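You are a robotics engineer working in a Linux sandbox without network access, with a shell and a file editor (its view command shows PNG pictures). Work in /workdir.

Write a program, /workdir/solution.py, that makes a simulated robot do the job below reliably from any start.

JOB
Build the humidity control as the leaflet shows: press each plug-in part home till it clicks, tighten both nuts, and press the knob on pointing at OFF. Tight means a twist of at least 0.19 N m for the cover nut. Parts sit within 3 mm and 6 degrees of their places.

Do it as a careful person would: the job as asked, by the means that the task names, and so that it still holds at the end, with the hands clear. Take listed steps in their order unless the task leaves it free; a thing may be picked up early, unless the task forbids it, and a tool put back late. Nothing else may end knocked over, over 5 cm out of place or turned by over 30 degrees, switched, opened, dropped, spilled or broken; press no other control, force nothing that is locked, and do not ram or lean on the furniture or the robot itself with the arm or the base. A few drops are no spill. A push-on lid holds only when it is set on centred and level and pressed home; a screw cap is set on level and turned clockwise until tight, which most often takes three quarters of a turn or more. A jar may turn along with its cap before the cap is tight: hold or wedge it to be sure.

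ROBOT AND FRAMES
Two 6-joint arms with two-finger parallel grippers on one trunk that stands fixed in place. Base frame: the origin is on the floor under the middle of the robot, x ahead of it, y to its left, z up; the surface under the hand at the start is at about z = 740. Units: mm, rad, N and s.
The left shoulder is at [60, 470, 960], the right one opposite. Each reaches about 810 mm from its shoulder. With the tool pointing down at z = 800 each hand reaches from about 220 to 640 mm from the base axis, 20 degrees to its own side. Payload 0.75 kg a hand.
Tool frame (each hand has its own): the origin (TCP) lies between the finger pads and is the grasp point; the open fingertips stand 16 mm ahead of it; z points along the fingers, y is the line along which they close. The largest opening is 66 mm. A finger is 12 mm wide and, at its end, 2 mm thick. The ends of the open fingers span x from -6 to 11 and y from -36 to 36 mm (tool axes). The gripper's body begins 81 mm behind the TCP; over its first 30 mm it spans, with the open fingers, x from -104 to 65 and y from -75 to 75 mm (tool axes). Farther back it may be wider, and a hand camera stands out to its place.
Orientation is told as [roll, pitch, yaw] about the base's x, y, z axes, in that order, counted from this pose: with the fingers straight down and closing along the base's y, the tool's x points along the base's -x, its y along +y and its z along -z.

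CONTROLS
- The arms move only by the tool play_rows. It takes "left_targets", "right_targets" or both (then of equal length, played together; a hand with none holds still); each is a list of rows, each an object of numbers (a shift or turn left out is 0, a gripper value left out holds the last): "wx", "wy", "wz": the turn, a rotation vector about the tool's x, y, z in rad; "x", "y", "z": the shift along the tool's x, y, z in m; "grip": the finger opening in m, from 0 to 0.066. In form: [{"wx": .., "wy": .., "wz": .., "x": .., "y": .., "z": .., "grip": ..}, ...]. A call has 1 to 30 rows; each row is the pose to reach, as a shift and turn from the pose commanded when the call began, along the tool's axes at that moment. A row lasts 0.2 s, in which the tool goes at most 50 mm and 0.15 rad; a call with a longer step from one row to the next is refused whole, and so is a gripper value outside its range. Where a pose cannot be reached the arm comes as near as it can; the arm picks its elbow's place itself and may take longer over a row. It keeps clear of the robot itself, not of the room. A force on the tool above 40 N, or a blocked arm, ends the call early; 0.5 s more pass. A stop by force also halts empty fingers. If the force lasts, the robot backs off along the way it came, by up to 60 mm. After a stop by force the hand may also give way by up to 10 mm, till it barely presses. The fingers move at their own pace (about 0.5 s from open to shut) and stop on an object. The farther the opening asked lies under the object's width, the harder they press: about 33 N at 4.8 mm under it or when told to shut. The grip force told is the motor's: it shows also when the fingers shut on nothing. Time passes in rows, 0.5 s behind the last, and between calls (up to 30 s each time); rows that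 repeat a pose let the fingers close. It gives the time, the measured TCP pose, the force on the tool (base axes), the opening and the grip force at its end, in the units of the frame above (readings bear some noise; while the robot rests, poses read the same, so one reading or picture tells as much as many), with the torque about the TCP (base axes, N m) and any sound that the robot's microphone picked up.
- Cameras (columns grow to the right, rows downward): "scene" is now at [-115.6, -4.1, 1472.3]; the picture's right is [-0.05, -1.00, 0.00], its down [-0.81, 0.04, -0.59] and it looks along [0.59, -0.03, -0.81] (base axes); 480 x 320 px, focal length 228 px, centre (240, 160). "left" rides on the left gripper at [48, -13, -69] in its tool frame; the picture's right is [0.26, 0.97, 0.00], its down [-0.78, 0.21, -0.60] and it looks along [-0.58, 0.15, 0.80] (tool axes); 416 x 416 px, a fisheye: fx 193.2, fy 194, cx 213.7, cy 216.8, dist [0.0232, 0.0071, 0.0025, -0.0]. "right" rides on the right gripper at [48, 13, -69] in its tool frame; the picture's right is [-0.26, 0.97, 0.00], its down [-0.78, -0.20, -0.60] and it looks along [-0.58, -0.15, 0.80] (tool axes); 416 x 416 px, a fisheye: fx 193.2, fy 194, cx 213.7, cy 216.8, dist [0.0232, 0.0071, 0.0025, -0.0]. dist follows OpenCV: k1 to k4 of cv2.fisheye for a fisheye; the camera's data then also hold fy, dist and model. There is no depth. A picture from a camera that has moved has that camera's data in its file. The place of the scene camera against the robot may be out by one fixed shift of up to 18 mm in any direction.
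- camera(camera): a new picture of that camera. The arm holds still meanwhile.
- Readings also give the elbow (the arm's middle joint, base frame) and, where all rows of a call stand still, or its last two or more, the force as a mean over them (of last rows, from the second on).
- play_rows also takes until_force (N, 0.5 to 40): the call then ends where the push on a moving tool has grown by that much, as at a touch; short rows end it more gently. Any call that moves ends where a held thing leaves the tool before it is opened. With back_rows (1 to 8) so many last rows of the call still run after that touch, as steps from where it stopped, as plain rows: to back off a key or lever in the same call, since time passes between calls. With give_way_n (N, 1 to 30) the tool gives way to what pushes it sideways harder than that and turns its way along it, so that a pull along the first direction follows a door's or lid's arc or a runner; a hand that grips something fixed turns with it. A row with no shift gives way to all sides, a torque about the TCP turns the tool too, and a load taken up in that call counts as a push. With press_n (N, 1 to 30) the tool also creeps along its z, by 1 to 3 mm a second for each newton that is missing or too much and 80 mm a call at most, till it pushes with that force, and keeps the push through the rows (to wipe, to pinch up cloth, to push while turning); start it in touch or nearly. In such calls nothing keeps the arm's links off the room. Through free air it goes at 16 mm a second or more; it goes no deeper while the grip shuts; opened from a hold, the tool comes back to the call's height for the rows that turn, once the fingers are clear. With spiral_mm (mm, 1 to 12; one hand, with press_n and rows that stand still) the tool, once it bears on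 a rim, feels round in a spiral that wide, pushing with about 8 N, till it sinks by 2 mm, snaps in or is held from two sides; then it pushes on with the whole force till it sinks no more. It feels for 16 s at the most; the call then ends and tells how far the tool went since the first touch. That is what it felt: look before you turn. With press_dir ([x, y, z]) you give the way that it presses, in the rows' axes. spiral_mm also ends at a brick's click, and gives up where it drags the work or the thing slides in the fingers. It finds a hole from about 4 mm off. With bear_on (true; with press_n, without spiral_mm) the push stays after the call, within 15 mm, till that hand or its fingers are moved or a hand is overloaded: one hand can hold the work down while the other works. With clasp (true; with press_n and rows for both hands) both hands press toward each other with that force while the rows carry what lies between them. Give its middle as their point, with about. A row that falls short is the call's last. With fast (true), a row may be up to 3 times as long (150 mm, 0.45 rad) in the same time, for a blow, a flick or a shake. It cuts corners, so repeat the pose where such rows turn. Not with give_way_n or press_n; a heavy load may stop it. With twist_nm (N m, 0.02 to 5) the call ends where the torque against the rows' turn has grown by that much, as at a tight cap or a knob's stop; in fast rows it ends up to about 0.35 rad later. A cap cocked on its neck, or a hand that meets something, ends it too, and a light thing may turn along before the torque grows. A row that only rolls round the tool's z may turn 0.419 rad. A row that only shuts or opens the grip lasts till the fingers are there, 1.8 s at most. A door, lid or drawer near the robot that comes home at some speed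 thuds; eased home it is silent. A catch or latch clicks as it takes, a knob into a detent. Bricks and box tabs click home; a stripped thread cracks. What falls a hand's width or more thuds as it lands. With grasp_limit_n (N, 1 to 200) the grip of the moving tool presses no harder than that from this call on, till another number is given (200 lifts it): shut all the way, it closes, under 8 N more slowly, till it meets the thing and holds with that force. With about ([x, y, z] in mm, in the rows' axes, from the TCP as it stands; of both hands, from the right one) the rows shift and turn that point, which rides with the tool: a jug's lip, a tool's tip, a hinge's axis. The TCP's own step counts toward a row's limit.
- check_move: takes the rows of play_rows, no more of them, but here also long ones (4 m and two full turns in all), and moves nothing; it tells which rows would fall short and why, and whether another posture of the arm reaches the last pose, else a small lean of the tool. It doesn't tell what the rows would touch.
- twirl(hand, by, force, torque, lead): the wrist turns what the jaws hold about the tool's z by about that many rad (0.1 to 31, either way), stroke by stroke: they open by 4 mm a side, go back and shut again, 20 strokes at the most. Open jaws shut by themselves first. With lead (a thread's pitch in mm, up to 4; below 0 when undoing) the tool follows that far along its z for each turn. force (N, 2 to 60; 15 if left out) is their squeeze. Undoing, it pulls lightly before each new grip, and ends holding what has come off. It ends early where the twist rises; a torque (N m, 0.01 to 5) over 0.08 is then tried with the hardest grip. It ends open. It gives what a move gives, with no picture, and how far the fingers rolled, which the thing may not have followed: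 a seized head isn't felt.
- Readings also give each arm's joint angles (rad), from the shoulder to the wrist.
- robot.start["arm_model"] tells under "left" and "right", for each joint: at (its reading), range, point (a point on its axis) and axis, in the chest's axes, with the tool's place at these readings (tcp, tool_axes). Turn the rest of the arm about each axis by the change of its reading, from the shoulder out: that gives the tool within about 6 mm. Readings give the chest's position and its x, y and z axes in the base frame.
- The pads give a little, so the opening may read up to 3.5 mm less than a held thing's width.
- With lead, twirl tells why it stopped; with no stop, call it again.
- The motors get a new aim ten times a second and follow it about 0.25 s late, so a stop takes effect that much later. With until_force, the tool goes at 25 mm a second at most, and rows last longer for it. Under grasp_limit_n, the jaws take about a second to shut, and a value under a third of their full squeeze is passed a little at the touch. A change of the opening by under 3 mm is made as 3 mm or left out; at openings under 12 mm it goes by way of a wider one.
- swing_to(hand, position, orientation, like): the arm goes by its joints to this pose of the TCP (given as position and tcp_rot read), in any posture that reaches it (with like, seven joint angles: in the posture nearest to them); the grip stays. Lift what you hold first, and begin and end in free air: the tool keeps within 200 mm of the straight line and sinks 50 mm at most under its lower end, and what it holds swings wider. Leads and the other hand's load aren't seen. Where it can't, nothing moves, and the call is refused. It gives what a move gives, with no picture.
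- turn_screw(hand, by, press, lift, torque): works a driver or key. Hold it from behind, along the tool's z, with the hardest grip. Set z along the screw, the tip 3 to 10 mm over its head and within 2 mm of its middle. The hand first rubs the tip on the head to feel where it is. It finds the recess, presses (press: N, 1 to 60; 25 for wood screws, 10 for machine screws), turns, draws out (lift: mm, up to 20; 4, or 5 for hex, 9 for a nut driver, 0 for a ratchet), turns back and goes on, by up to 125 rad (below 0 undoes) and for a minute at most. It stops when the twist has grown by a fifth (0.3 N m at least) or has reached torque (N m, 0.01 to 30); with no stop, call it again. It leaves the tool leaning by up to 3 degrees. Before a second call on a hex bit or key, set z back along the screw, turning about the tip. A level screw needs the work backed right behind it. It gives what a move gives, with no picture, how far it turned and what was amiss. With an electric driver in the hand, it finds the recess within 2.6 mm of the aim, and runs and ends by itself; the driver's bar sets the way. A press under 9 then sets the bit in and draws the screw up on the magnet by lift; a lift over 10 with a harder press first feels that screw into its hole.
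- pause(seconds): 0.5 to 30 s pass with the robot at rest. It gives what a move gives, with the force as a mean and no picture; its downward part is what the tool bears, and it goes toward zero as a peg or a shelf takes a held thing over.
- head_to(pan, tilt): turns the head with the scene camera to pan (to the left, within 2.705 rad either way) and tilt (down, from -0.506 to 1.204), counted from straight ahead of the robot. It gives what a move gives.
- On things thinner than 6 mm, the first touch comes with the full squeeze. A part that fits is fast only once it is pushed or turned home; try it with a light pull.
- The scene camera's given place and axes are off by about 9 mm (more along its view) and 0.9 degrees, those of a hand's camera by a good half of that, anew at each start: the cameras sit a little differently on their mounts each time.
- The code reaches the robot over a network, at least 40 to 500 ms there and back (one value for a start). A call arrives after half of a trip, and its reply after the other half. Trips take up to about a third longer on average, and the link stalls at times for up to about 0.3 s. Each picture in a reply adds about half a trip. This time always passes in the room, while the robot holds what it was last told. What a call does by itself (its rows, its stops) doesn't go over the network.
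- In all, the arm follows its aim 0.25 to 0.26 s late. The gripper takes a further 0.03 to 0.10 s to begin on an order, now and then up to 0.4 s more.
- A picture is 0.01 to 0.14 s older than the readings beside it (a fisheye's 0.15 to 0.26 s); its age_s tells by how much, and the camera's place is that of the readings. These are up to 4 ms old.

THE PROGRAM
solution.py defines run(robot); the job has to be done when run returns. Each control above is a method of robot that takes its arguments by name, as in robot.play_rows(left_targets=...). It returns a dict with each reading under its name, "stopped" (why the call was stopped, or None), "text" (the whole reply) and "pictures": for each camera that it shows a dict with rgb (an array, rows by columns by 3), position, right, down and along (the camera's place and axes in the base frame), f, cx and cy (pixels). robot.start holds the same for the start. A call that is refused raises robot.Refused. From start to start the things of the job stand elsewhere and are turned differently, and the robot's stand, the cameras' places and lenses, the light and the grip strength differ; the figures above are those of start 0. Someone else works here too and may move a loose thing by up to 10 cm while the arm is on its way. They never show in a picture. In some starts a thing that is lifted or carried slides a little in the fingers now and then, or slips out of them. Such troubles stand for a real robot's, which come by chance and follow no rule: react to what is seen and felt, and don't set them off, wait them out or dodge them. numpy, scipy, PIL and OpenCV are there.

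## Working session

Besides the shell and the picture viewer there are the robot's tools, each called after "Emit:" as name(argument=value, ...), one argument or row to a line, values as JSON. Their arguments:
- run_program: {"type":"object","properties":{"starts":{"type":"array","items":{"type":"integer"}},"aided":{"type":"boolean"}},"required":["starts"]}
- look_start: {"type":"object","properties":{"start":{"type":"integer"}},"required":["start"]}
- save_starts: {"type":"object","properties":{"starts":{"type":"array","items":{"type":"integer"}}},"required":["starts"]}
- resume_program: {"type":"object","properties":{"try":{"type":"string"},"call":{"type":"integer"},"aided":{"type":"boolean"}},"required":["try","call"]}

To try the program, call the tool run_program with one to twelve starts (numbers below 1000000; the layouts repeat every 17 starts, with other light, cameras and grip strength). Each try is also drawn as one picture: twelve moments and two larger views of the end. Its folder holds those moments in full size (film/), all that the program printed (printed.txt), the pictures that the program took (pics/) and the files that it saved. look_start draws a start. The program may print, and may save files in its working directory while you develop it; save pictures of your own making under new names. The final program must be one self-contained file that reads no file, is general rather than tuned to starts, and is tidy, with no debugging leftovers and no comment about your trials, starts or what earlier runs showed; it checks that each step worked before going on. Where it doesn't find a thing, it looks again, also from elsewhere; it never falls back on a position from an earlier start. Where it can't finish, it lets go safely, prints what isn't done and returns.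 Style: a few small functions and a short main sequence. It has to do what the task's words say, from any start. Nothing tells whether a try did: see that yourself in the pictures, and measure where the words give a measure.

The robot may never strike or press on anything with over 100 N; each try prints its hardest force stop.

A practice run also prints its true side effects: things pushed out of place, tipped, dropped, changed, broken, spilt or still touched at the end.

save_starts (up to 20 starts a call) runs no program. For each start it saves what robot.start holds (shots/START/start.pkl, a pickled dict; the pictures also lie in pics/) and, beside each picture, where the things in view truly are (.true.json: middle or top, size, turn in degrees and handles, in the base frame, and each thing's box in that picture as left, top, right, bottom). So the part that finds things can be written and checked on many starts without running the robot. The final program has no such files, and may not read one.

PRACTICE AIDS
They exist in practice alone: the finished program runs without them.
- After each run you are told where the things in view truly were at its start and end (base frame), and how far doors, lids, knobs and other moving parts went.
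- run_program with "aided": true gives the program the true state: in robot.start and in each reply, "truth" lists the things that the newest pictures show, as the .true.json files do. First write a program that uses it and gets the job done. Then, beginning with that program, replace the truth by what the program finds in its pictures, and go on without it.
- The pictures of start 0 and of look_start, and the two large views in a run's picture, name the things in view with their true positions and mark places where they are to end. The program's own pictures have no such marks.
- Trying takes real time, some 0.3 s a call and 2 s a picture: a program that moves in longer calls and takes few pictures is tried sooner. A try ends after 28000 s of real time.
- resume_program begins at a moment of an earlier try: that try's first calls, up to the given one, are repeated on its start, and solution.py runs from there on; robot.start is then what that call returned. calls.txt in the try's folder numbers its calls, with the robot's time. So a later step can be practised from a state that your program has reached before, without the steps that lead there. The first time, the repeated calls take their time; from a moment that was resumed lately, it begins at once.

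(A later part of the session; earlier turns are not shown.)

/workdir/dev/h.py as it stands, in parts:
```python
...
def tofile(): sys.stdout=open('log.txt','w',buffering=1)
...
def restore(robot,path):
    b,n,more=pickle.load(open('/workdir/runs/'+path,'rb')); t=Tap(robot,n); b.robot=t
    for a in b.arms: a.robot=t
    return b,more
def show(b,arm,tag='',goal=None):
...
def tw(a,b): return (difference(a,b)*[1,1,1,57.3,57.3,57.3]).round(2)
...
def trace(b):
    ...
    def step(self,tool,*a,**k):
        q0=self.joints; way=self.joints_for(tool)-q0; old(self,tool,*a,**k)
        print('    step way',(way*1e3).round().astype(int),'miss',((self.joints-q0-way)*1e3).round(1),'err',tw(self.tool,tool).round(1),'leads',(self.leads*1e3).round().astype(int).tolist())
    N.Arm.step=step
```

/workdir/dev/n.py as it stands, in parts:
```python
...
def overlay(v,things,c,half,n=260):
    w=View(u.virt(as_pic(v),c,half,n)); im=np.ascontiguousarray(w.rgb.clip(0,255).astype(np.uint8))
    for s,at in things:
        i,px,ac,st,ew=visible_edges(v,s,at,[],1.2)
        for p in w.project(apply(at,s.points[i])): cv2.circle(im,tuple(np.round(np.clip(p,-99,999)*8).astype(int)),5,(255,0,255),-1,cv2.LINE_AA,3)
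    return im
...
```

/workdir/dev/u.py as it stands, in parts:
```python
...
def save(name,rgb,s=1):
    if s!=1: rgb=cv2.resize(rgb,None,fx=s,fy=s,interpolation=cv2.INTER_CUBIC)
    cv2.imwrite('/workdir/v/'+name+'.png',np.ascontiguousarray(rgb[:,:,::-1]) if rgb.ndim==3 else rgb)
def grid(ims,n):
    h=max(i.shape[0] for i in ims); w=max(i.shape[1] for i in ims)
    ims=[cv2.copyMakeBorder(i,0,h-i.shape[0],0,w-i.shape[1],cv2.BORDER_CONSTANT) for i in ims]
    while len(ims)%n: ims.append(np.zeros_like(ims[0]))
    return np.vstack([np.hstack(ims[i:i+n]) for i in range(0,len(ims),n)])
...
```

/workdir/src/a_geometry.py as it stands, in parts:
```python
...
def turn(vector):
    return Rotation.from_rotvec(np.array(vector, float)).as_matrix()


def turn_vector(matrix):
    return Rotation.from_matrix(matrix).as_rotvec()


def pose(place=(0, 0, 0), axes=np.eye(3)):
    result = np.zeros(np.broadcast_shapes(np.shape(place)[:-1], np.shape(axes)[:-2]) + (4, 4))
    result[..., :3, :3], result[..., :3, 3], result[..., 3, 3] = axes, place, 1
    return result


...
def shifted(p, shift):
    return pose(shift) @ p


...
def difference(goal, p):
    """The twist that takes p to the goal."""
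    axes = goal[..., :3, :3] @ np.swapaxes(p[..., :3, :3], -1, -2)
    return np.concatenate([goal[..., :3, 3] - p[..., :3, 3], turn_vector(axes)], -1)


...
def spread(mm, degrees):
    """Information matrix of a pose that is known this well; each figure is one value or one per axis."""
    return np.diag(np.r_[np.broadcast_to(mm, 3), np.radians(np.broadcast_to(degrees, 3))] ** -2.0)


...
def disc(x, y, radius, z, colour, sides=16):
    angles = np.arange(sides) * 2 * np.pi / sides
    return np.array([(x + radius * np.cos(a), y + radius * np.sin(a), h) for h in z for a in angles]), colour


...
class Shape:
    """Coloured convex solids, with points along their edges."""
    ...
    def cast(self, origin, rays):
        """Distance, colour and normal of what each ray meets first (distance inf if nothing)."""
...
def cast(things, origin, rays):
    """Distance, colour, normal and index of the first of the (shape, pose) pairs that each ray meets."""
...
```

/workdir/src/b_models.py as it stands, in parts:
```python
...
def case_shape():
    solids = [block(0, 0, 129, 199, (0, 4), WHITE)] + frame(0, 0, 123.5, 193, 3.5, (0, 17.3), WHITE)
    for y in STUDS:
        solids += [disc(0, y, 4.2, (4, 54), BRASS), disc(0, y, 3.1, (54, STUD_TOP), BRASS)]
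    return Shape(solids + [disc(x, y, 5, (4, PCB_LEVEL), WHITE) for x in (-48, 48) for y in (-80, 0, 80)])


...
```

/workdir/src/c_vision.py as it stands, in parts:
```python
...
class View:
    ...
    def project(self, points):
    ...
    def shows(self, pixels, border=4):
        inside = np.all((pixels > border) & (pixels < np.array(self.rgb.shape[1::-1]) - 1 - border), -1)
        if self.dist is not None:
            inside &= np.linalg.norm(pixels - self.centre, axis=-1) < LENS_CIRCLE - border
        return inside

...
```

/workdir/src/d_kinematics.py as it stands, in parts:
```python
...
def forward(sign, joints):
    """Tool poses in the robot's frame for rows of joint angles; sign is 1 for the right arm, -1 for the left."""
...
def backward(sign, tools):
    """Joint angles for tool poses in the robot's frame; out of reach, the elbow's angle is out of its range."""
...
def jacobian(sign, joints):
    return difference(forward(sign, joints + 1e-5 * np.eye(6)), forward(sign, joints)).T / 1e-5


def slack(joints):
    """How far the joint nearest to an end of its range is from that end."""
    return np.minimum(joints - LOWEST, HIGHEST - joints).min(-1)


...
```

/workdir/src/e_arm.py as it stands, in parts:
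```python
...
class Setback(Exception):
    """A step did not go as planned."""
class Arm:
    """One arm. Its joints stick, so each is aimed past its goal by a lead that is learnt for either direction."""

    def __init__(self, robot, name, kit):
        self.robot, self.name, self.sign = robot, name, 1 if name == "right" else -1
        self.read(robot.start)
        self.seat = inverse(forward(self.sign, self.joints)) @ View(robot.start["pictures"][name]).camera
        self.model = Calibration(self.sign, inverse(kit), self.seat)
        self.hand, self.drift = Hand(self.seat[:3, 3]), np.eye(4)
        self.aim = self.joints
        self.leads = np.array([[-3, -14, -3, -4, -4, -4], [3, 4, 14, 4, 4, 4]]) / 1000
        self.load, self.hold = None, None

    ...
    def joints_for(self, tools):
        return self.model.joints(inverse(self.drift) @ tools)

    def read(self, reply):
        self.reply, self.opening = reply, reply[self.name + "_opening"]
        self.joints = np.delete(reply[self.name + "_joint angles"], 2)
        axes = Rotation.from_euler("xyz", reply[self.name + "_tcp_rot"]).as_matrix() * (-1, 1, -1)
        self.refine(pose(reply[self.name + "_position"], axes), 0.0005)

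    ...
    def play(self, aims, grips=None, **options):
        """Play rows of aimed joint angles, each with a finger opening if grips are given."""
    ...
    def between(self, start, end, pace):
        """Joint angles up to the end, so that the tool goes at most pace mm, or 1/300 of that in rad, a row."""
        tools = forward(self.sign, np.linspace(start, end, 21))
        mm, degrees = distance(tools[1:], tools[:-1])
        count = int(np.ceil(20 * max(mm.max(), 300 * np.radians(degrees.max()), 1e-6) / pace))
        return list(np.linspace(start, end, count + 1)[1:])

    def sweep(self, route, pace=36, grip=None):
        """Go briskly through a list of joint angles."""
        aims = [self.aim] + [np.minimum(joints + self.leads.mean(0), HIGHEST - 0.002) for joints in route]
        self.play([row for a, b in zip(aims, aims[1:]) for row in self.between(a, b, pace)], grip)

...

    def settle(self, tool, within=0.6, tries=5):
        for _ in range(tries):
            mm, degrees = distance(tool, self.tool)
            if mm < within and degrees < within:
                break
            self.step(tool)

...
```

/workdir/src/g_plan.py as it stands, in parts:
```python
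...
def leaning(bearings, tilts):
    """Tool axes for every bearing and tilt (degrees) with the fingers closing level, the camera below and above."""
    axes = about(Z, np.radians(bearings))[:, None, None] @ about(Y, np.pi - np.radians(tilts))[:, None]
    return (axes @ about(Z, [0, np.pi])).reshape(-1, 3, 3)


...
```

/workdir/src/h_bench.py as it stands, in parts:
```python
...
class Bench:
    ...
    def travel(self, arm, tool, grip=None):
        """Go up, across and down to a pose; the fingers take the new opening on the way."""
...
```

View /workdir/v/a.png

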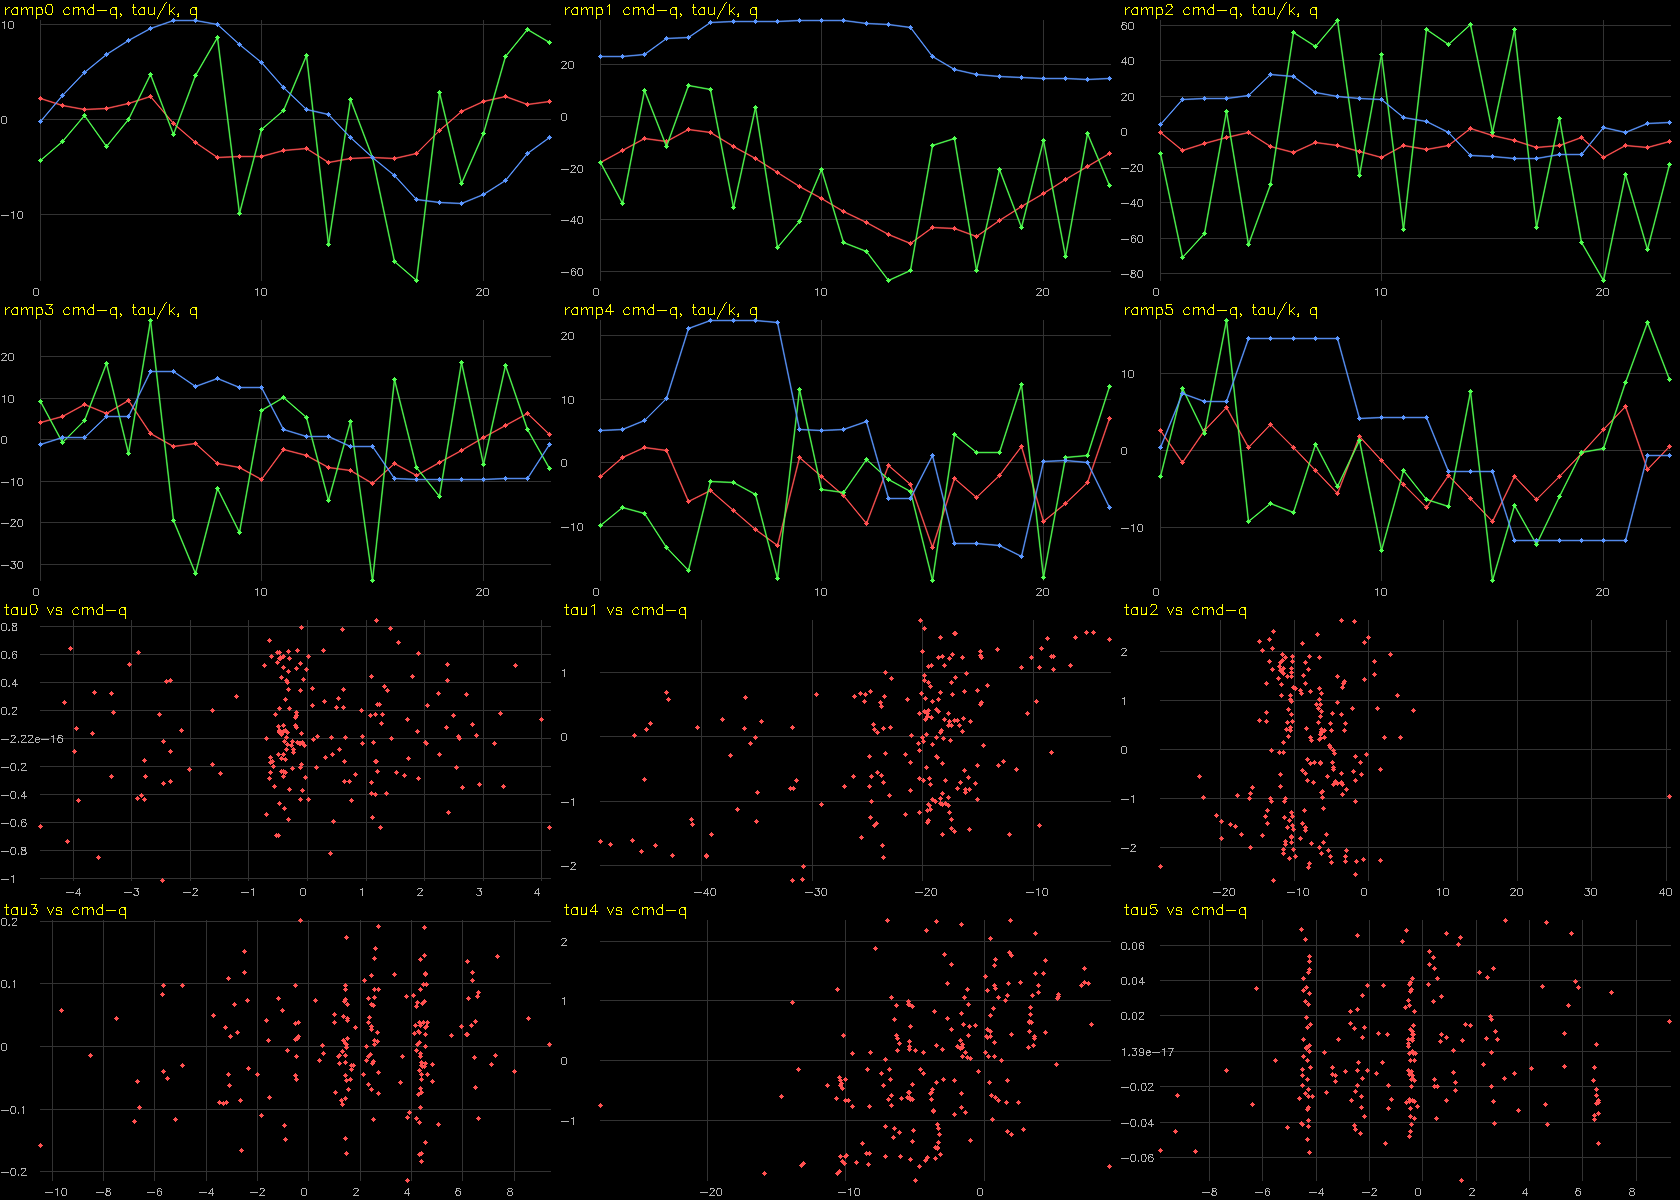

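```bash
cd /workdir; cat > dev/x3.py <<'E'
from h import *
def run(robot):
    tofile(); b,_=restore(robot,'008_start8/ck_survey.pkl'); arm=b.arms[0]; L={}
    rng=np.random.default_rng(0)
    for pi,T in enumerate([pose((45,0,70),leaning([-50],[35])[0]),pose((45,20,80),leaning([0],[45])[1]),pose((-100,200,80),leaning([60],[35])[0])]):
        arm.leads=np.array([[-3, -14, -3, -4, -4, -4], [3, 4, 14, 4, 4, 4]]) / 1000
        b.travel(arm,T); print('posture',arm.aim)
        for up,rows,extra in [(12,1,0),(12,3,0),(12,1,1),(12,3,1),(12,8,1),(20,3,1),(20,3,2)]:
            E=[];D=[]
            for i in range(10):
                G=shifted(T,rng.uniform(-2,2,3)); q=arm.joints_for(G); d=arm.joints_for(shifted(T,up*Z))-arm.joints_for(T)
                d=np.where(d<0,-1,1)*np.maximum(np.abs(d),extra*np.array([9,45,30,18,22,18])/1000)
                arm.play([q+d]*2+list(np.linspace(q+d,q,rows+1)[1:])); E.append(tw(arm.tool,G)); D.append((arm.joints-q)*1e3)
            E,D=np.array(E[1:]),np.array(D[1:]); print(up,rows,extra,'mean',E.mean(0).round(1)[:3],'std',E.std(0).round(2),'q',D.mean(0).round(),D.std(0).round(1))
        print((d*1e3).round())
E
```

```text
(no output)
```

Emit:
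resume_program(
  try="008_start8",
  call=46,
)

```text
start 8: the program crashed; ended at 193 s after 65 calls; force stops 0; side effects: none; picture: runs/012_start8/film.png
truly, at the start (base frame, mm): circuit board middle [540.0, 195.0, 796.0], turned -90.0 degrees; control cover middle [526.0, -391.0, 783.0], turned 94.0 degrees; plug-in relay middle [413.0, 163.0, 763.0], turned -70.0 degrees; plug-in relay middle [331.0, 53.0, 763.0], turned 56.0 degrees; purple fuse middle [375.0, 85.0, 764.0], turned -90.0 degrees; red fuse middle [642.0, 200.0, 750.0], turned 24.0 degrees; humidity sensor middle [411.0, 41.0, 759.0], turned 115.0 degrees; green terminal plug middle [321.0, -239.0, 758.0], turned -80.0 degrees; orange terminal plug middle [399.0, -156.0, 758.0], turned -101.0 degrees; blue terminal plug middle [313.0, -330.0, 758.0], turned 33.0 degrees; grey terminal plug middle [375.0, -200.0, 765.0], turned -90.0 degrees; cover nut middle [415.0, -385.0, 758.0], turned -90.0 degrees; cover nut middle [304.0, -451.0, 752.0], turned 116.0 degrees; control knob middle [398.0, -55.0, 762.0], turned -54.0 degrees; control kit board middle [470.0, -60.0, 750.0], turned -90.0 degrees; control case middle [515.0, -60.0, 787.0], turned -90.0 degrees
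truly, at the end (base frame, mm): circuit board middle [540.0, 195.0, 796.0], turned -90.0 degrees; control cover middle [526.0, -391.0, 783.0], turned 94.0 degrees; plug-in relay middle [413.0, 163.0, 763.0], turned -70.0 degrees; plug-in relay middle [331.0, 53.0, 763.0], turned 56.0 degrees; purple fuse middle [375.0, 85.0, 764.0], turned -90.0 degrees; humidity sensor middle [411.0, 41.0, 759.0], turned 115.0 degrees; green terminal plug middle [321.0, -239.0, 758.0], turned -80.0 degrees; orange terminal plug middle [399.0, -156.0, 758.0], turned -101.0 degrees; blue terminal plug middle [313.0, -330.0, 758.0], turned 33.0 degrees; grey terminal plug middle [375.0, -200.0, 765.0], turned -90.0 degrees; cover nut middle [304.0, -451.0, 752.0], turned 116.0 degrees; control knob middle [398.0, -55.0, 762.0], turned -54.0 degrees; control case middle [515.0, -60.0, 787.0], turned -90.0 degrees; control kit board middle [470.0, -60.0, 750.0], turned -90.0 degrees; humidity control leaflet middle [805.0, -86.0, 873.0], turned -88.0 degrees
Traceback (most recent call last):
  File "/workdir/dev/x3.py", line 13, in run
    arm.play([q+d]*2+list(np.linspace(q+d,q,rows+1)[1:])); E.append(tw(arm.tool,G)); D.append((arm.joints-q)*1e3)
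    ~~~~~~~~^^^^^^^^^^^^^^^^^^^^^^^^^^^^^^^^^^^^^^^^^^^^^
  File "/workdir/src/e_arm.py", line 51, in play
    self.read(self.robot.play_rows(**{self.name + "_targets": rows}, **options))
              ~~~~~~~~~~~~~~~~~~~~^^^^^^^^^^^^^^^^^^^^^^^^^^^^^^^^^^^^^^^^^^^^^
  File "/workdir/dev/h.py", line 12, in g
    try: r=f(*a,**k)
           ~^^^^^^^^
Refused: row 1 steps farther than a row can; nothing moved
```

```bash
cd /workdir/dev; cut -c1-200 ../runs/012_start8/log.txt
```

```text
posture [ 0.87  1.07  0.72 -0.02  0.74  0.02]
12 1 0 mean [-0.8 -0.5 -2.1] std [1.04 1.15 5.51 0.31 0.25 0.06] q [ -0.  10. -16.   7.  14.  -2.] [1.7 9.  7.7 1.5 3.4 2.3]
12 3 0 mean [-0.7 -0.4 -0.5] std [1.06 1.14 5.75 0.37 0.33 0.05] q [-0.  4. -8.  6.  8. -1.] [0.9 7.4 5.5 0.7 4.  1.3]
12 1 1 mean [-2.3 -1.4  5.8] std [1.31 1.79 2.8  0.26 0.22 0.06] q [  3. -14.   9.   3.   1.   1.] [ 2.  10.4 22.6  3.2 12.9  3.9]
12 3 1 mean [-1.  -2.2  6.5] std [0.48 0.83 1.03 0.06 0.14 0.11] q [  3. -10.   2.   3.  -1.   2.] [1.2 4.5 7.3 2.3 3.4 2.8]
12 8 1 mean [-1.1 -2.4  5. ] std [0.85 1.01 2.41 0.23 0.14 0.08] q [ 3. -4. -7.  4.  6.  2.] [ 1.   3.9 10.8  2.1  6.1  1.7]
20 3 1 mean [-1.8 -2.1  4.9] std [0.96 0.98 1.59 0.24 0.15 0.06] q [ 4. -7. -1.  1.  5.  3.] [ 1.4  4.8 11.2  3.1  6.9  3.4]
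REFUSED play_rows row 1 steps farther than a row can; nothing moved
```

```bash
cd /workdir/dev; cat > t32.py <<'E'
from n import *; from pl import plot
np.set_printoptions(precision=1,suppress=True,linewidth=200)
L=pickle.load(open('../runs/011_start8/L.pkl','rb'))[1:195]
A=np.array([l[1] for l in L]); Q=np.array([l[2] for l in L]); T=forward(-1,A); R=T[:,:3,:3]; D=np.diag([-1.,1,-1])
print('none',((Q-A)*1e3).std(0))
rd=lambda x,s:np.round(x/s)*s
for s in(.002,.005,np.radians(.25),np.radians(.5),.01):
  for name,f in dict(euler=lambda:Rotation.from_euler('xyz',rd(Rotation.from_matrix(R@D).as_euler('xyz'),s)).as_matrix()@D,rv=lambda:turn(rd(turn_vector(R),s)),rvD=lambda:turn(rd(turn_vector(R@D),s))@D,quat=lambda:Rotation.from_quat(rd(Rotation.from_matrix(R).as_quat(),s)).as_matrix(),mat=lambda:Rotation.from_matrix(rd(R,s)).as_matrix()).items():
    print(round(s,4),name,((Q-backward(-1,pose(T[:,:3,3],f())))*1e3).std(0))
for i in range(120,144): print(((A[i]-L[0][1])*1e3)[5].round(),(np.delete(L[i][3]['left_joint angles'],2)-A[0])*1e3,(Q[i]-A[0])*1e3,L[i][3]['left_contact_force'],L[i][3]['time'])
E
python t32.py
```

```text
none [1.6 9.  5.2 3.5 4.9 3.6]
0.002 euler [1.6 9.1 5.5 3.3 5.1 3.5]
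0.002 rv [1.7 9.1 5.4 3.5 5.1 3.6]
0.002 rvD [1.6 9.  5.4 3.6 5.  3.7]
0.002 quat [1.7 9.  5.9 4.  5.6 4. ]
0.002 mat [1.7 9.1 5.3 3.5 5.  3.7]
0.005 euler [1.7 9.1 6.1 4.  6.  4.5]
0.005 rv [1.7 9.1 6.4 3.9 6.  4.3]
0.005 rvD [1.7 9.2 6.  4.3 6.  4.3]
0.005 quat [2.  9.5 8.  5.7 8.  5.8]
0.005 mat [1.6 9.1 5.4 3.6 5.6 3.9]
0.0044 euler [1.7 9.2 6.3 4.2 5.7 4.6]
0.0044 rv [1.7 9.1 5.8 3.8 5.5 3.9]
0.0044 rvD [1.7 9.1 6.  4.  5.9 4.1]
0.0044 quat [1.7 9.6 7.4 5.2 8.  5.6]
0.0044 mat [1.7 9.2 5.6 3.7 5.3 3.9]
0.0087 euler [1.9 9.1 7.9 4.6 7.7 5.1]
0.0087 rv [1.7 9.3 8.  4.5 8.  4.7]
0.0087 rvD [1.8 9.2 7.8 5.4 7.6 5.2]
0.0087 quat [ 2.6 11.  14.3  9.5 13.7  9.4]
0.0087 mat [1.7 9.3 6.8 4.1 6.8 4.3]
0.01 euler [1.8 9.4 7.5 5.4 7.7 5.9]
0.01 rv [1.8 9.7 8.2 5.  8.2 5. ]
0.01 rvD [1.9 9.3 9.4 5.7 8.8 6.1]
0.01 quat [ 2.4 11.7 17.1  9.3 16.7 10.6]
0.01 mat [1.9 9.2 7.4 5.  6.5 5.3]
3.0 [-1.  20.  13.7 -1.5 -7.4  0.3] [-1.6 19.5 13.3 -1.5 -7.5  0.4] [5.2, -6.6, 0.6] 195.5
6.0 [-1.  20.  13.7 -1.5 -0.4  7.3] [-1.5 19.1 13.1 -1.5 -0.5  7.5] [-2.3, 2.8, -1.1] 196.4
9.0 [-1.  18.  13.7  0.5 -0.4  6.3] [-1.6 18.6 13.8  0.5 -0.4  6.4] [1.6, -2.1, 0.3] 197.2
12.0 [-1.  18.  13.7  0.5 -0.4  6.3] [-1.6 18.6 13.8  0.5 -0.4  6.4] [2.1, -2.4, 0.5] 198.1
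15.0 [-1.  20.  11.7 -1.5  3.6 14.3] [-1.5 19.5 11.5 -1.4  3.5 14.6] [-5.8, 7.0, -0.8] 199.0
18.0 [-1.  20.  11.7 -1.5  3.6 14.3] [-1.5 19.4 11.2 -1.4  3.4 14.6] [-5.8, 7.3, -0.4] 199.8
15.0 [-1.  20.  11.7 -1.5  3.6 14.3] [-1.5 19.3 11.  -1.4  3.2 14.6] [-4.7, 6.8, -0.1] 200.7
12.0 [-1.  20.  10.7 -1.5  3.6 14.3] [-1.5 19.5 10.1 -1.4  3.3 14.6] [-4.9, 5.5, -0.7] 201.6
9.0 [-1.  20.  10.7 -1.5  3.6 14.3] [-1.8 19.4 10.3 -1.5  3.4 14.5] [-4.3, 5.5, -0.1] 202.5
6.0 [-1.  20.   1.7  0.5 11.6  4.3] [-1.9 19.5  1.2  0.3 11.3  4.2] [-1.0, 2.9, 0.9] 203.3
3.0 [-1.  20.   1.7 -1.5  6.6  4.3] [-1.9 19.9  1.8 -1.6  6.8  4.3] [-1.7, 1.9, 0.9] 204.2
0.0 [-1.  20.   1.7 -4.5  6.6  4.3] [-1.6 20.   1.7 -4.5  6.7  4.3] [-2.4, 4.0, -0.4] 205.1
-3.0 [-1.  20.   1.7 -4.5  6.6  4.3] [-1.6 20.   1.7 -4.5  6.7  4.3] [-2.6, 3.2, 0.4] 205.9
-6.0 [-1.  20.   3.7 -4.5  5.6 -2.7] [-1.5 19.9  3.4 -4.4  5.5 -2.7] [3.9, -4.9, 0.6] 206.8
-9.0 [-1.  20.   3.7 -4.5  5.6 -2.7] [-1.7 20.1  3.5 -4.4  5.4 -2.7] [3.8, -5.2, 0.3] 207.7
-12.0 [-1.  20.   4.7 -4.5  5.6 -2.7] [-1.6 20.   4.2 -4.4  5.2 -2.7] [3.1, -4.4, 1.3] 208.6
-15.0 [ -1.   20.    4.7  -4.5   5.6 -11.7] [ -1.6  20.    4.2  -4.5   5.2 -11.6] [-3.2, 3.8, 0.5] 209.4
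-18.0 [ -1.   20.    3.7  -4.5   5.6 -11.7] [ -1.6  20.3   3.6  -4.5   5.4 -11.6] [-3.2, 3.9, 1.1] 210.3
-15.0 [ -1.   20.    3.7  -4.5   5.6 -11.7] [ -1.6  20.3   3.6  -4.5   5.4 -11.6] [-1.9, 3.5, 0.1] 211.2
-12.0 [ -1.   20.    3.7  -4.5   5.6 -11.7] [ -1.7  20.4   3.5  -4.6   5.3 -11.6] [-2.6, 3.8, 0.4] 212.0
-9.0 [ -1.   20.   13.7  -2.5  -3.4 -11.7] [ -2.   20.2  13.4  -2.7  -3.7 -11.7] [5.1, -7.0, 1.6] 212.9
-6.0 [ -1.   20.   15.7  -2.5  -3.4 -11.7] [ -2.   19.8  14.7  -2.7  -4.2 -11.7] [6.4, -6.2, 1.4] 213.8
-3.0 [-1.  20.  13.7 -4.5 -1.4 -0.7] [-2.  20.3 13.6 -4.5 -1.6 -0.6] [-2.1, 3.6, -1.3] 214.7
0.0 [-1.  20.  13.7 -4.5 -0.4 -0.7] [-1.9 20.3 13.2 -4.4 -1.  -0.6] [-3.3, 3.1, -0.5] 215.5
```

```bash
cd /workdir; cat > dev/x3.py <<'E'
from h import *
def swing(arm,q):
    T=forward(arm.sign,q)
    arm.read(arm.robot.swing_to(hand=arm.name,position=T[:3,3].tolist(),orientation=Rotation.from_matrix(T[:3,:3]*(-1,1,-1)).as_euler('xyz').tolist(),like=np.insert(q,2,0).tolist())); arm.aim=q
def run(robot):
    tofile(); b,_=restore(robot,'008_start8/ck_survey.pkl'); arm=b.arms[0]; L={}
    np.set_printoptions(precision=1,suppress=True,linewidth=200)
    for pi,T in enumerate([pose((45,0,70),leaning([-50],[35])[0]),pose((45,20,80),leaning([0],[45])[1]),pose((-100,200,80),leaning([60],[35])[0])]):
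        arm.leads=np.array([[-3, -14, -3, -4, -4, -4], [3, 4, 14, 4, 4, 4]]) / 1000
        b.travel(arm,shifted(T,70*Z)); swing(arm,arm.aim); print('posture',(arm.aim*100).round())
        for mode,dz,rows in [('swing',10,0),('swing',4,0),('rows',10,1),('rows',10,3),('rows',4,1),('rows',2,1)]:
            arm.sweep([arm.joints_for(shifted(T,(9*dz+50)*Z))]); arm.sweep([arm.joints_for(shifted(T,9*dz*Z))]);E=[];D=[]
            for z in np.arange(8,-1,-1)*dz:
                G=shifted(T,z*Z); q=arm.joints_for(G)
                if mode=='swing': swing(arm,q)
                else: arm.play(np.linspace(arm.aim,q,rows+1)[1:])
                E.append(tw(arm.tool,G)); D.append((arm.joints-q)*1e3)
            E,D=np.array(E[1:]),np.array(D[1:]); print(mode,dz,rows,'mean',E.mean(0)[:3],'step rms',np.sqrt((np.diff(E,axis=0)**2).mean(0))[:3],'q',D.mean(0).round(),np.sqrt((np.diff(D,axis=0)**2).mean(0)))
E
```

```text
(no output)
```

Emit:
resume_program(
  try="008_start8",
  call=46,
)

```text
start 8: the program crashed; ended at 164 s after 73 calls; force stops 0; side effects: none; picture: runs/013_start8/film.png
truly, at the start (base frame, mm): circuit board middle [540.0, 195.0, 796.0], turned -90.0 degrees; control cover middle [526.0, -391.0, 783.0], turned 94.0 degrees; plug-in relay middle [413.0, 163.0, 763.0], turned -70.0 degrees; plug-in relay middle [331.0, 53.0, 763.0], turned 56.0 degrees; purple fuse middle [375.0, 85.0, 764.0], turned -90.0 degrees; red fuse middle [642.0, 200.0, 750.0], turned 24.0 degrees; humidity sensor middle [411.0, 41.0, 759.0], turned 115.0 degrees; green terminal plug middle [321.0, -239.0, 758.0], turned -80.0 degrees; orange terminal plug middle [399.0, -156.0, 758.0], turned -101.0 degrees; blue terminal plug middle [313.0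, -330.0, 758.0], turned 33.0 degrees; grey terminal plug middle [375.0, -200.0, 765.0], turned -90.0 degrees; cover nut middle [415.0, -385.0, 758.0], turned -90.0 degrees; cover nut middle [304.0, -451.0, 752.0], turned 116.0 degrees; control knob middle [398.0, -55.0, 762.0], turned -54.0 degrees; control kit board middle [470.0, -60.0, 750.0], turned -90.0 degrees; control case middle [515.0, -60.0, 787.0], turned -90.0 degrees
truly, at the end (base frame, mm): circuit board middle [540.0, 195.0, 796.0], turned -90.0 degrees; control cover middle [526.0, -391.0, 783.0], turned 94.0 degrees; plug-in relay middle [413.0, 163.0, 763.0], turned -70.0 degrees; plug-in relay middle [331.0, 53.0, 763.0], turned 56.0 degrees; purple fuse middle [375.0, 85.0, 764.0], turned -90.0 degrees; humidity sensor middle [411.0, 41.0, 759.0], turned 115.0 degrees; green terminal plug middle [321.0, -239.0, 758.0], turned -80.0 degrees; orange terminal plug middle [399.0, -156.0, 758.0], turned -101.0 degrees; blue terminal plug middle [313.0, -330.0, 758.0], turned 33.0 degrees; grey terminal plug middle [375.0, -200.0, 765.0], turned -90.0 degrees; cover nut middle [304.0, -451.0, 752.0], turned 116.0 degrees; control knob middle [398.0, -55.0, 762.0], turned -54.0 degrees; control case middle [515.0, -60.0, 787.0], turned -90.0 degrees; control kit board middle [470.0, -60.0, 750.0], turned -90.0 degrees; humidity control leaflet middle [805.0, -86.0, 873.0], turned -88.0 degrees
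Traceback (most recent call last):
  File "/workdir/dev/x3.py", line 10, in run
    b.travel(arm,shifted(T,70*Z)); swing(arm,arm.aim); print('posture',(arm.aim*100).round())
    ~~~~~~~~^^^^^^^^^^^^^^^^^^^^^
  File "/workdir/src/h_bench.py", line 135, in travel
    arm.step(tool, 15)
    ~~~~~~~~^^^^^^^^^^
  File "/workdir/src/e_arm.py", line 73, in step
    raise Setback(f"the {self.name} arm cannot reach there")
n.Setback: the left arm cannot reach there
```

```bash
cd /workdir/dev; cut -c1-200 ../runs/013_start8/log.txt
```

```text
posture [ 87. 100.  61.  -2.  92.   2.]
swing 10 0 mean [-1.3  1.8 -6.9] step rms [0.3 0.5 1. ] q [ 1.  9. -2. -5.  9.  2.] [0.2 1.8 5.  1.5 3.1 3.5]
swing 4 0 mean [-1.8  2.3 -8.6] step rms [0.4 0.4 2.4] q [ 0.  6. 11. -2. -2. -0.] [0.2 3.6 3.1 0.1 2.6 0.1]
rows 10 1 mean [ -2.6   3.  -16.1] step rms [0.4 0.5 4.4] q [ 1. 18.  8. -7.  3.  3.] [0.2 7.1 5.5 1.  4.4 1. ]
rows 10 3 mean [ -1.6   3.3 -12.4] step rms [0.6 0.8 3.8] q [-0. 13.  8. -5.  4.  3.] [ 0.2  4.8 11.3  0.7  8.2  1.5]
rows 4 1 mean [-2.1  3.6 -9.2] step rms [0.5 0.5 1.9] q [ 0.  2. 20. -7. -3.  7.] [0.2 3.8 3.5 0.  3.4 0.1]
rows 2 1 mean [ -1.7   3.8 -11.5] step rms [0.2 0.2 1. ] q [-1. 11.  8. -3.  4.  1.] [0.2 1.2 1.9 0.1 2.3 0.1]
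```

```bash
cd /workdir; python - <<'E'
s=open('src/e_arm.py').read()
a=s.index("    def sweep("); b=s.index("    def settle(")
s=s[:a]+'''    def leads(self, joints):
        """How far the aim has to lie ahead of each joint, at the least, to move it backward and forward."""
        load = np.hypot(*(forward(self.sign, joints)[:2, 3] - (60, -470 * self.sign))) / 700
        return np.array([[-3, -36 * load, -11, -3, -6, -3], [2, -10 * load, -4, 2, 0, 2]]) / 1000

    def sweep(self, route, pace=36, grip=None):
        """Go briskly through a list of joint angles."""
        aims = [self.aim] + [np.minimum(joints + self.leads(joints).mean(0), HIGHEST - 0.002) for joints in route]
        self.play([row for a, b in zip(aims, aims[1:]) for row in self.between(a, b, pace)], grip)

    def resume(self):
        """Aim the arm at where it is, by its joints, so that its aim is known exactly again."""
        self.aim = np.minimum(self.joints + self.leads(self.joints).mean(0), HIGHEST - 0.002)
        tool = forward(self.sign, self.aim)
        angles = Rotation.from_matrix(tool[:3, :3] * (-1, 1, -1)).as_euler("xyz")
        self.read(self.robot.swing_to(hand=self.name, position=tool[:3, 3].tolist(), orientation=angles.tolist(),
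                                      like=np.insert(self.aim, 2, 0).tolist()))

    def way_to(self, tool):
        """The joint motion toward a pose nearby; small errors are left to the joints that stick least."""
        size = np.abs(difference(tool, self.tool) * (1, 1, 1, 200, 200, 200)).max()
        damping, way = np.diag(((0.002 + 0.003 * size) * np.array([1, 1, 0.7, 2, 2, 2])) ** -2), np.zeros(6)
        for _ in range(3):
            slopes = np.kron(np.eye(2), self.model.base[:3, :3]) @ jacobian(self.sign, self.joints + way + self.model.offsets)
            pulls = slopes.T @ spread((0.25, 0.25, 0.6), 0.4)
            miss = difference(tool, self.drift @ self.model.tool(self.joints + way))
            way = way + np.linalg.solve(pulls @ slopes + damping, pulls @ miss - damping @ way)
        return way

    def step(self, tool, pace=4, grip=None):
        """Go slowly to a pose nearby."""
        way, lead = self.way_to(tool), self.aim - self.joints
        if slack(self.joints + way) < -0.1:
            raise Setback(f"the {self.name} arm cannot reach there")
        backward_lead, forward_lead = self.leads(self.joints)
        lead = np.select([way < -0.001, way > 0.001], [np.minimum(lead, backward_lead), np.maximum(lead, forward_lead)], lead)
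        aims = np.minimum(self.between(self.joints + lead, self.joints + way + lead, pace), HIGHEST - 0.002)
        self.play(self.between(self.aim, aims[0], 30) + list(aims[1:]), grip)

'''+s[b:]
s=s.replace("""        self.aim = self.joints
        self.leads = np.array([[-3, -14, -3, -4, -4, -4], [3, 4, 14, 4, 4, 4]]) / 1000
        self.load""","""        self.aim = self.joints
        self.load""")
s=s.replace("Its joints stick, so each is aimed past its goal by a lead that is learnt for either direction.","Its joints are soft and stick, so each is aimed past its goal.")
open('src/e_arm.py','w').write(s)
s=open('dev/h.py').read()
s=s.replace("    for a in b.arms: a.robot=t\n","    for a in b.arms: a.robot=t; a.__dict__.pop('leads',None)\n")
s=s.replace("way=self.joints_for(tool)-q0;","way=self.way_to(tool);").replace("'leads',(self.leads*1e3).round().astype(int).tolist())","'lead',((self.aim-self.joints)*1e3).round().astype(int))")
open('dev/h.py','w').write(s)
E
cd dev; cat > t33.py <<'E'
from n import *
W=pickle.load(open('W7.pkl','rb')); vs=[v for st in W for v in W[st] if np.linalg.norm(v.camera[:3,3]-(45,0,0))<220]; print(len(vs))
C=case_shape(); base=Shape(C.solids[:-6])
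for r in (4,5):
  for h in (6,8,10,12,14):
    s=Shape([disc(x,y,r,(4,h),WHITE) for x in(-48,48) for y in(-80,0,80)],.5); f=Fit(vs[:25],[(s,pose(CASE_PLACE))],[(base,pose(CASE_PLACE))],spread((1,1,.01),.01),3,np.array([45.,0,0]),1.5); print(r,h,round(f.score,2),f.count,end=' | ')
ims=[overlay(v,[(C,pose(CASE_PLACE))],np.array([93.,0,8]),30,400) for v in sorted([v for v in vs if v.shows(v.project(np.array([[93.,0,8]])),30)[0] and v.cast([],v.project(np.array([[93.,0,8]])))[3][0]<0],key=lambda v:np.linalg.norm(v.camera[:3,3]-(93,0,8)))[:4]]
save('a',grid(ims,4))
E
python t33.py
```

```text
11
4 6 0.5 154 | 4 8 0.52 248 | 4 10 0.64 295 | 4 12 0.54 300 | 4 14 0.42 352 | 5 6 0.56 209 | 5 8 0.58 309 | 5 10 0.72 350 | 5 12 0.76 383 | 5 14 0.57 427 | 
```

View /workdir/v/a.png

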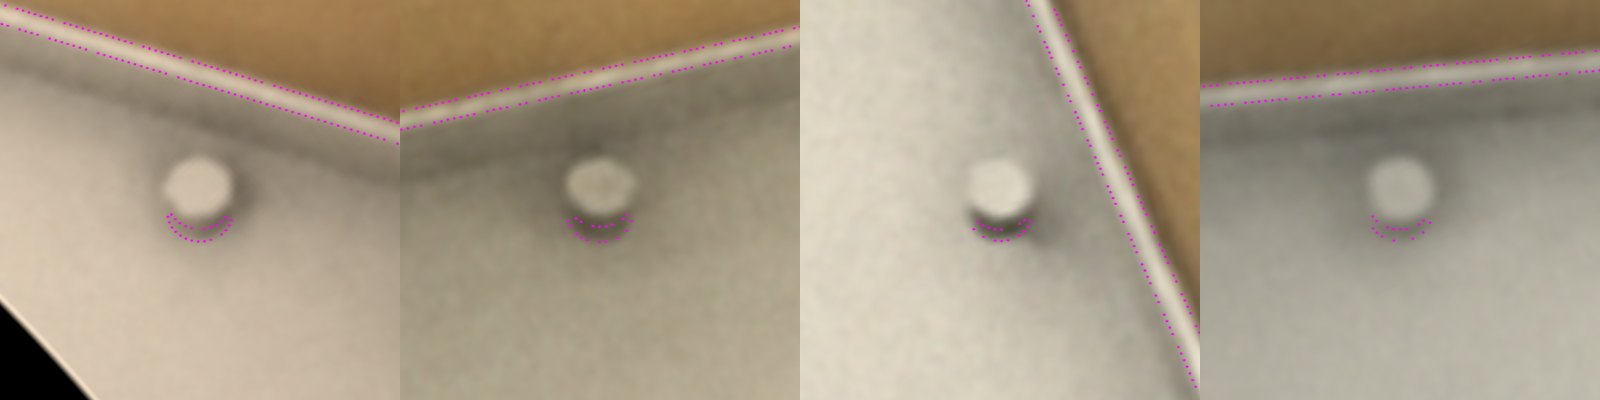

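```bash
cd /workdir; ls; ls src dev runs; wc -l src/*.py; cat solution.py
```

```text
dev
pics
runs
shots
solution.py
src
start0
truth_all.txt
v
dev:
S.pkl
V5.pkl
W7.pkl
__pycache__
cal.pkl
fing.pkl
fing2.pkl
h.py
k.py
kit.pkl
loc.pkl
m.py
mg.py
n.py
pcbP.pkl
pl.py
poses7.pkl
t1.py
t10.py
t11.py
t12.py
t13.py
t14.py
t15.py
t16.py
t17.py
t18.py
t19.py
t2.py
t20.py
t21.py
t22.py
t23.py
t24.py
t25.py
t26.py
t27.py
t28.py
t29.py
t3.py
t30.py
t31.py
t32.py
t33.py
t4.py
t5.py
t6.py
t7.py
t8.py
t9.py
u.py
x1.py
x2.py
x3.py

runs:
002_start3
003_start0
005_start0
006_start0
007_start0
007_start15
007_start4
007_start7
008_start10
008_start15
008_start5
008_start8
009_start8
010_start8
011_start8
012_start8
013_start8

src:
a_geometry.py
b_models.py
c_vision.py
d_kinematics.py
e_arm.py
f_parts.py
g_plan.py
h_bench.py
  182 src/a_geometry.py
  102 src/b_models.py
  169 src/c_vision.py
   99 src/d_kinematics.py
  110 src/e_arm.py
   67 src/f_parts.py
  146 src/g_plan.py
  165 src/h_bench.py
 1040 total
import sys; sys.path.insert(0,'/workdir/dev')
from x3 import run
```

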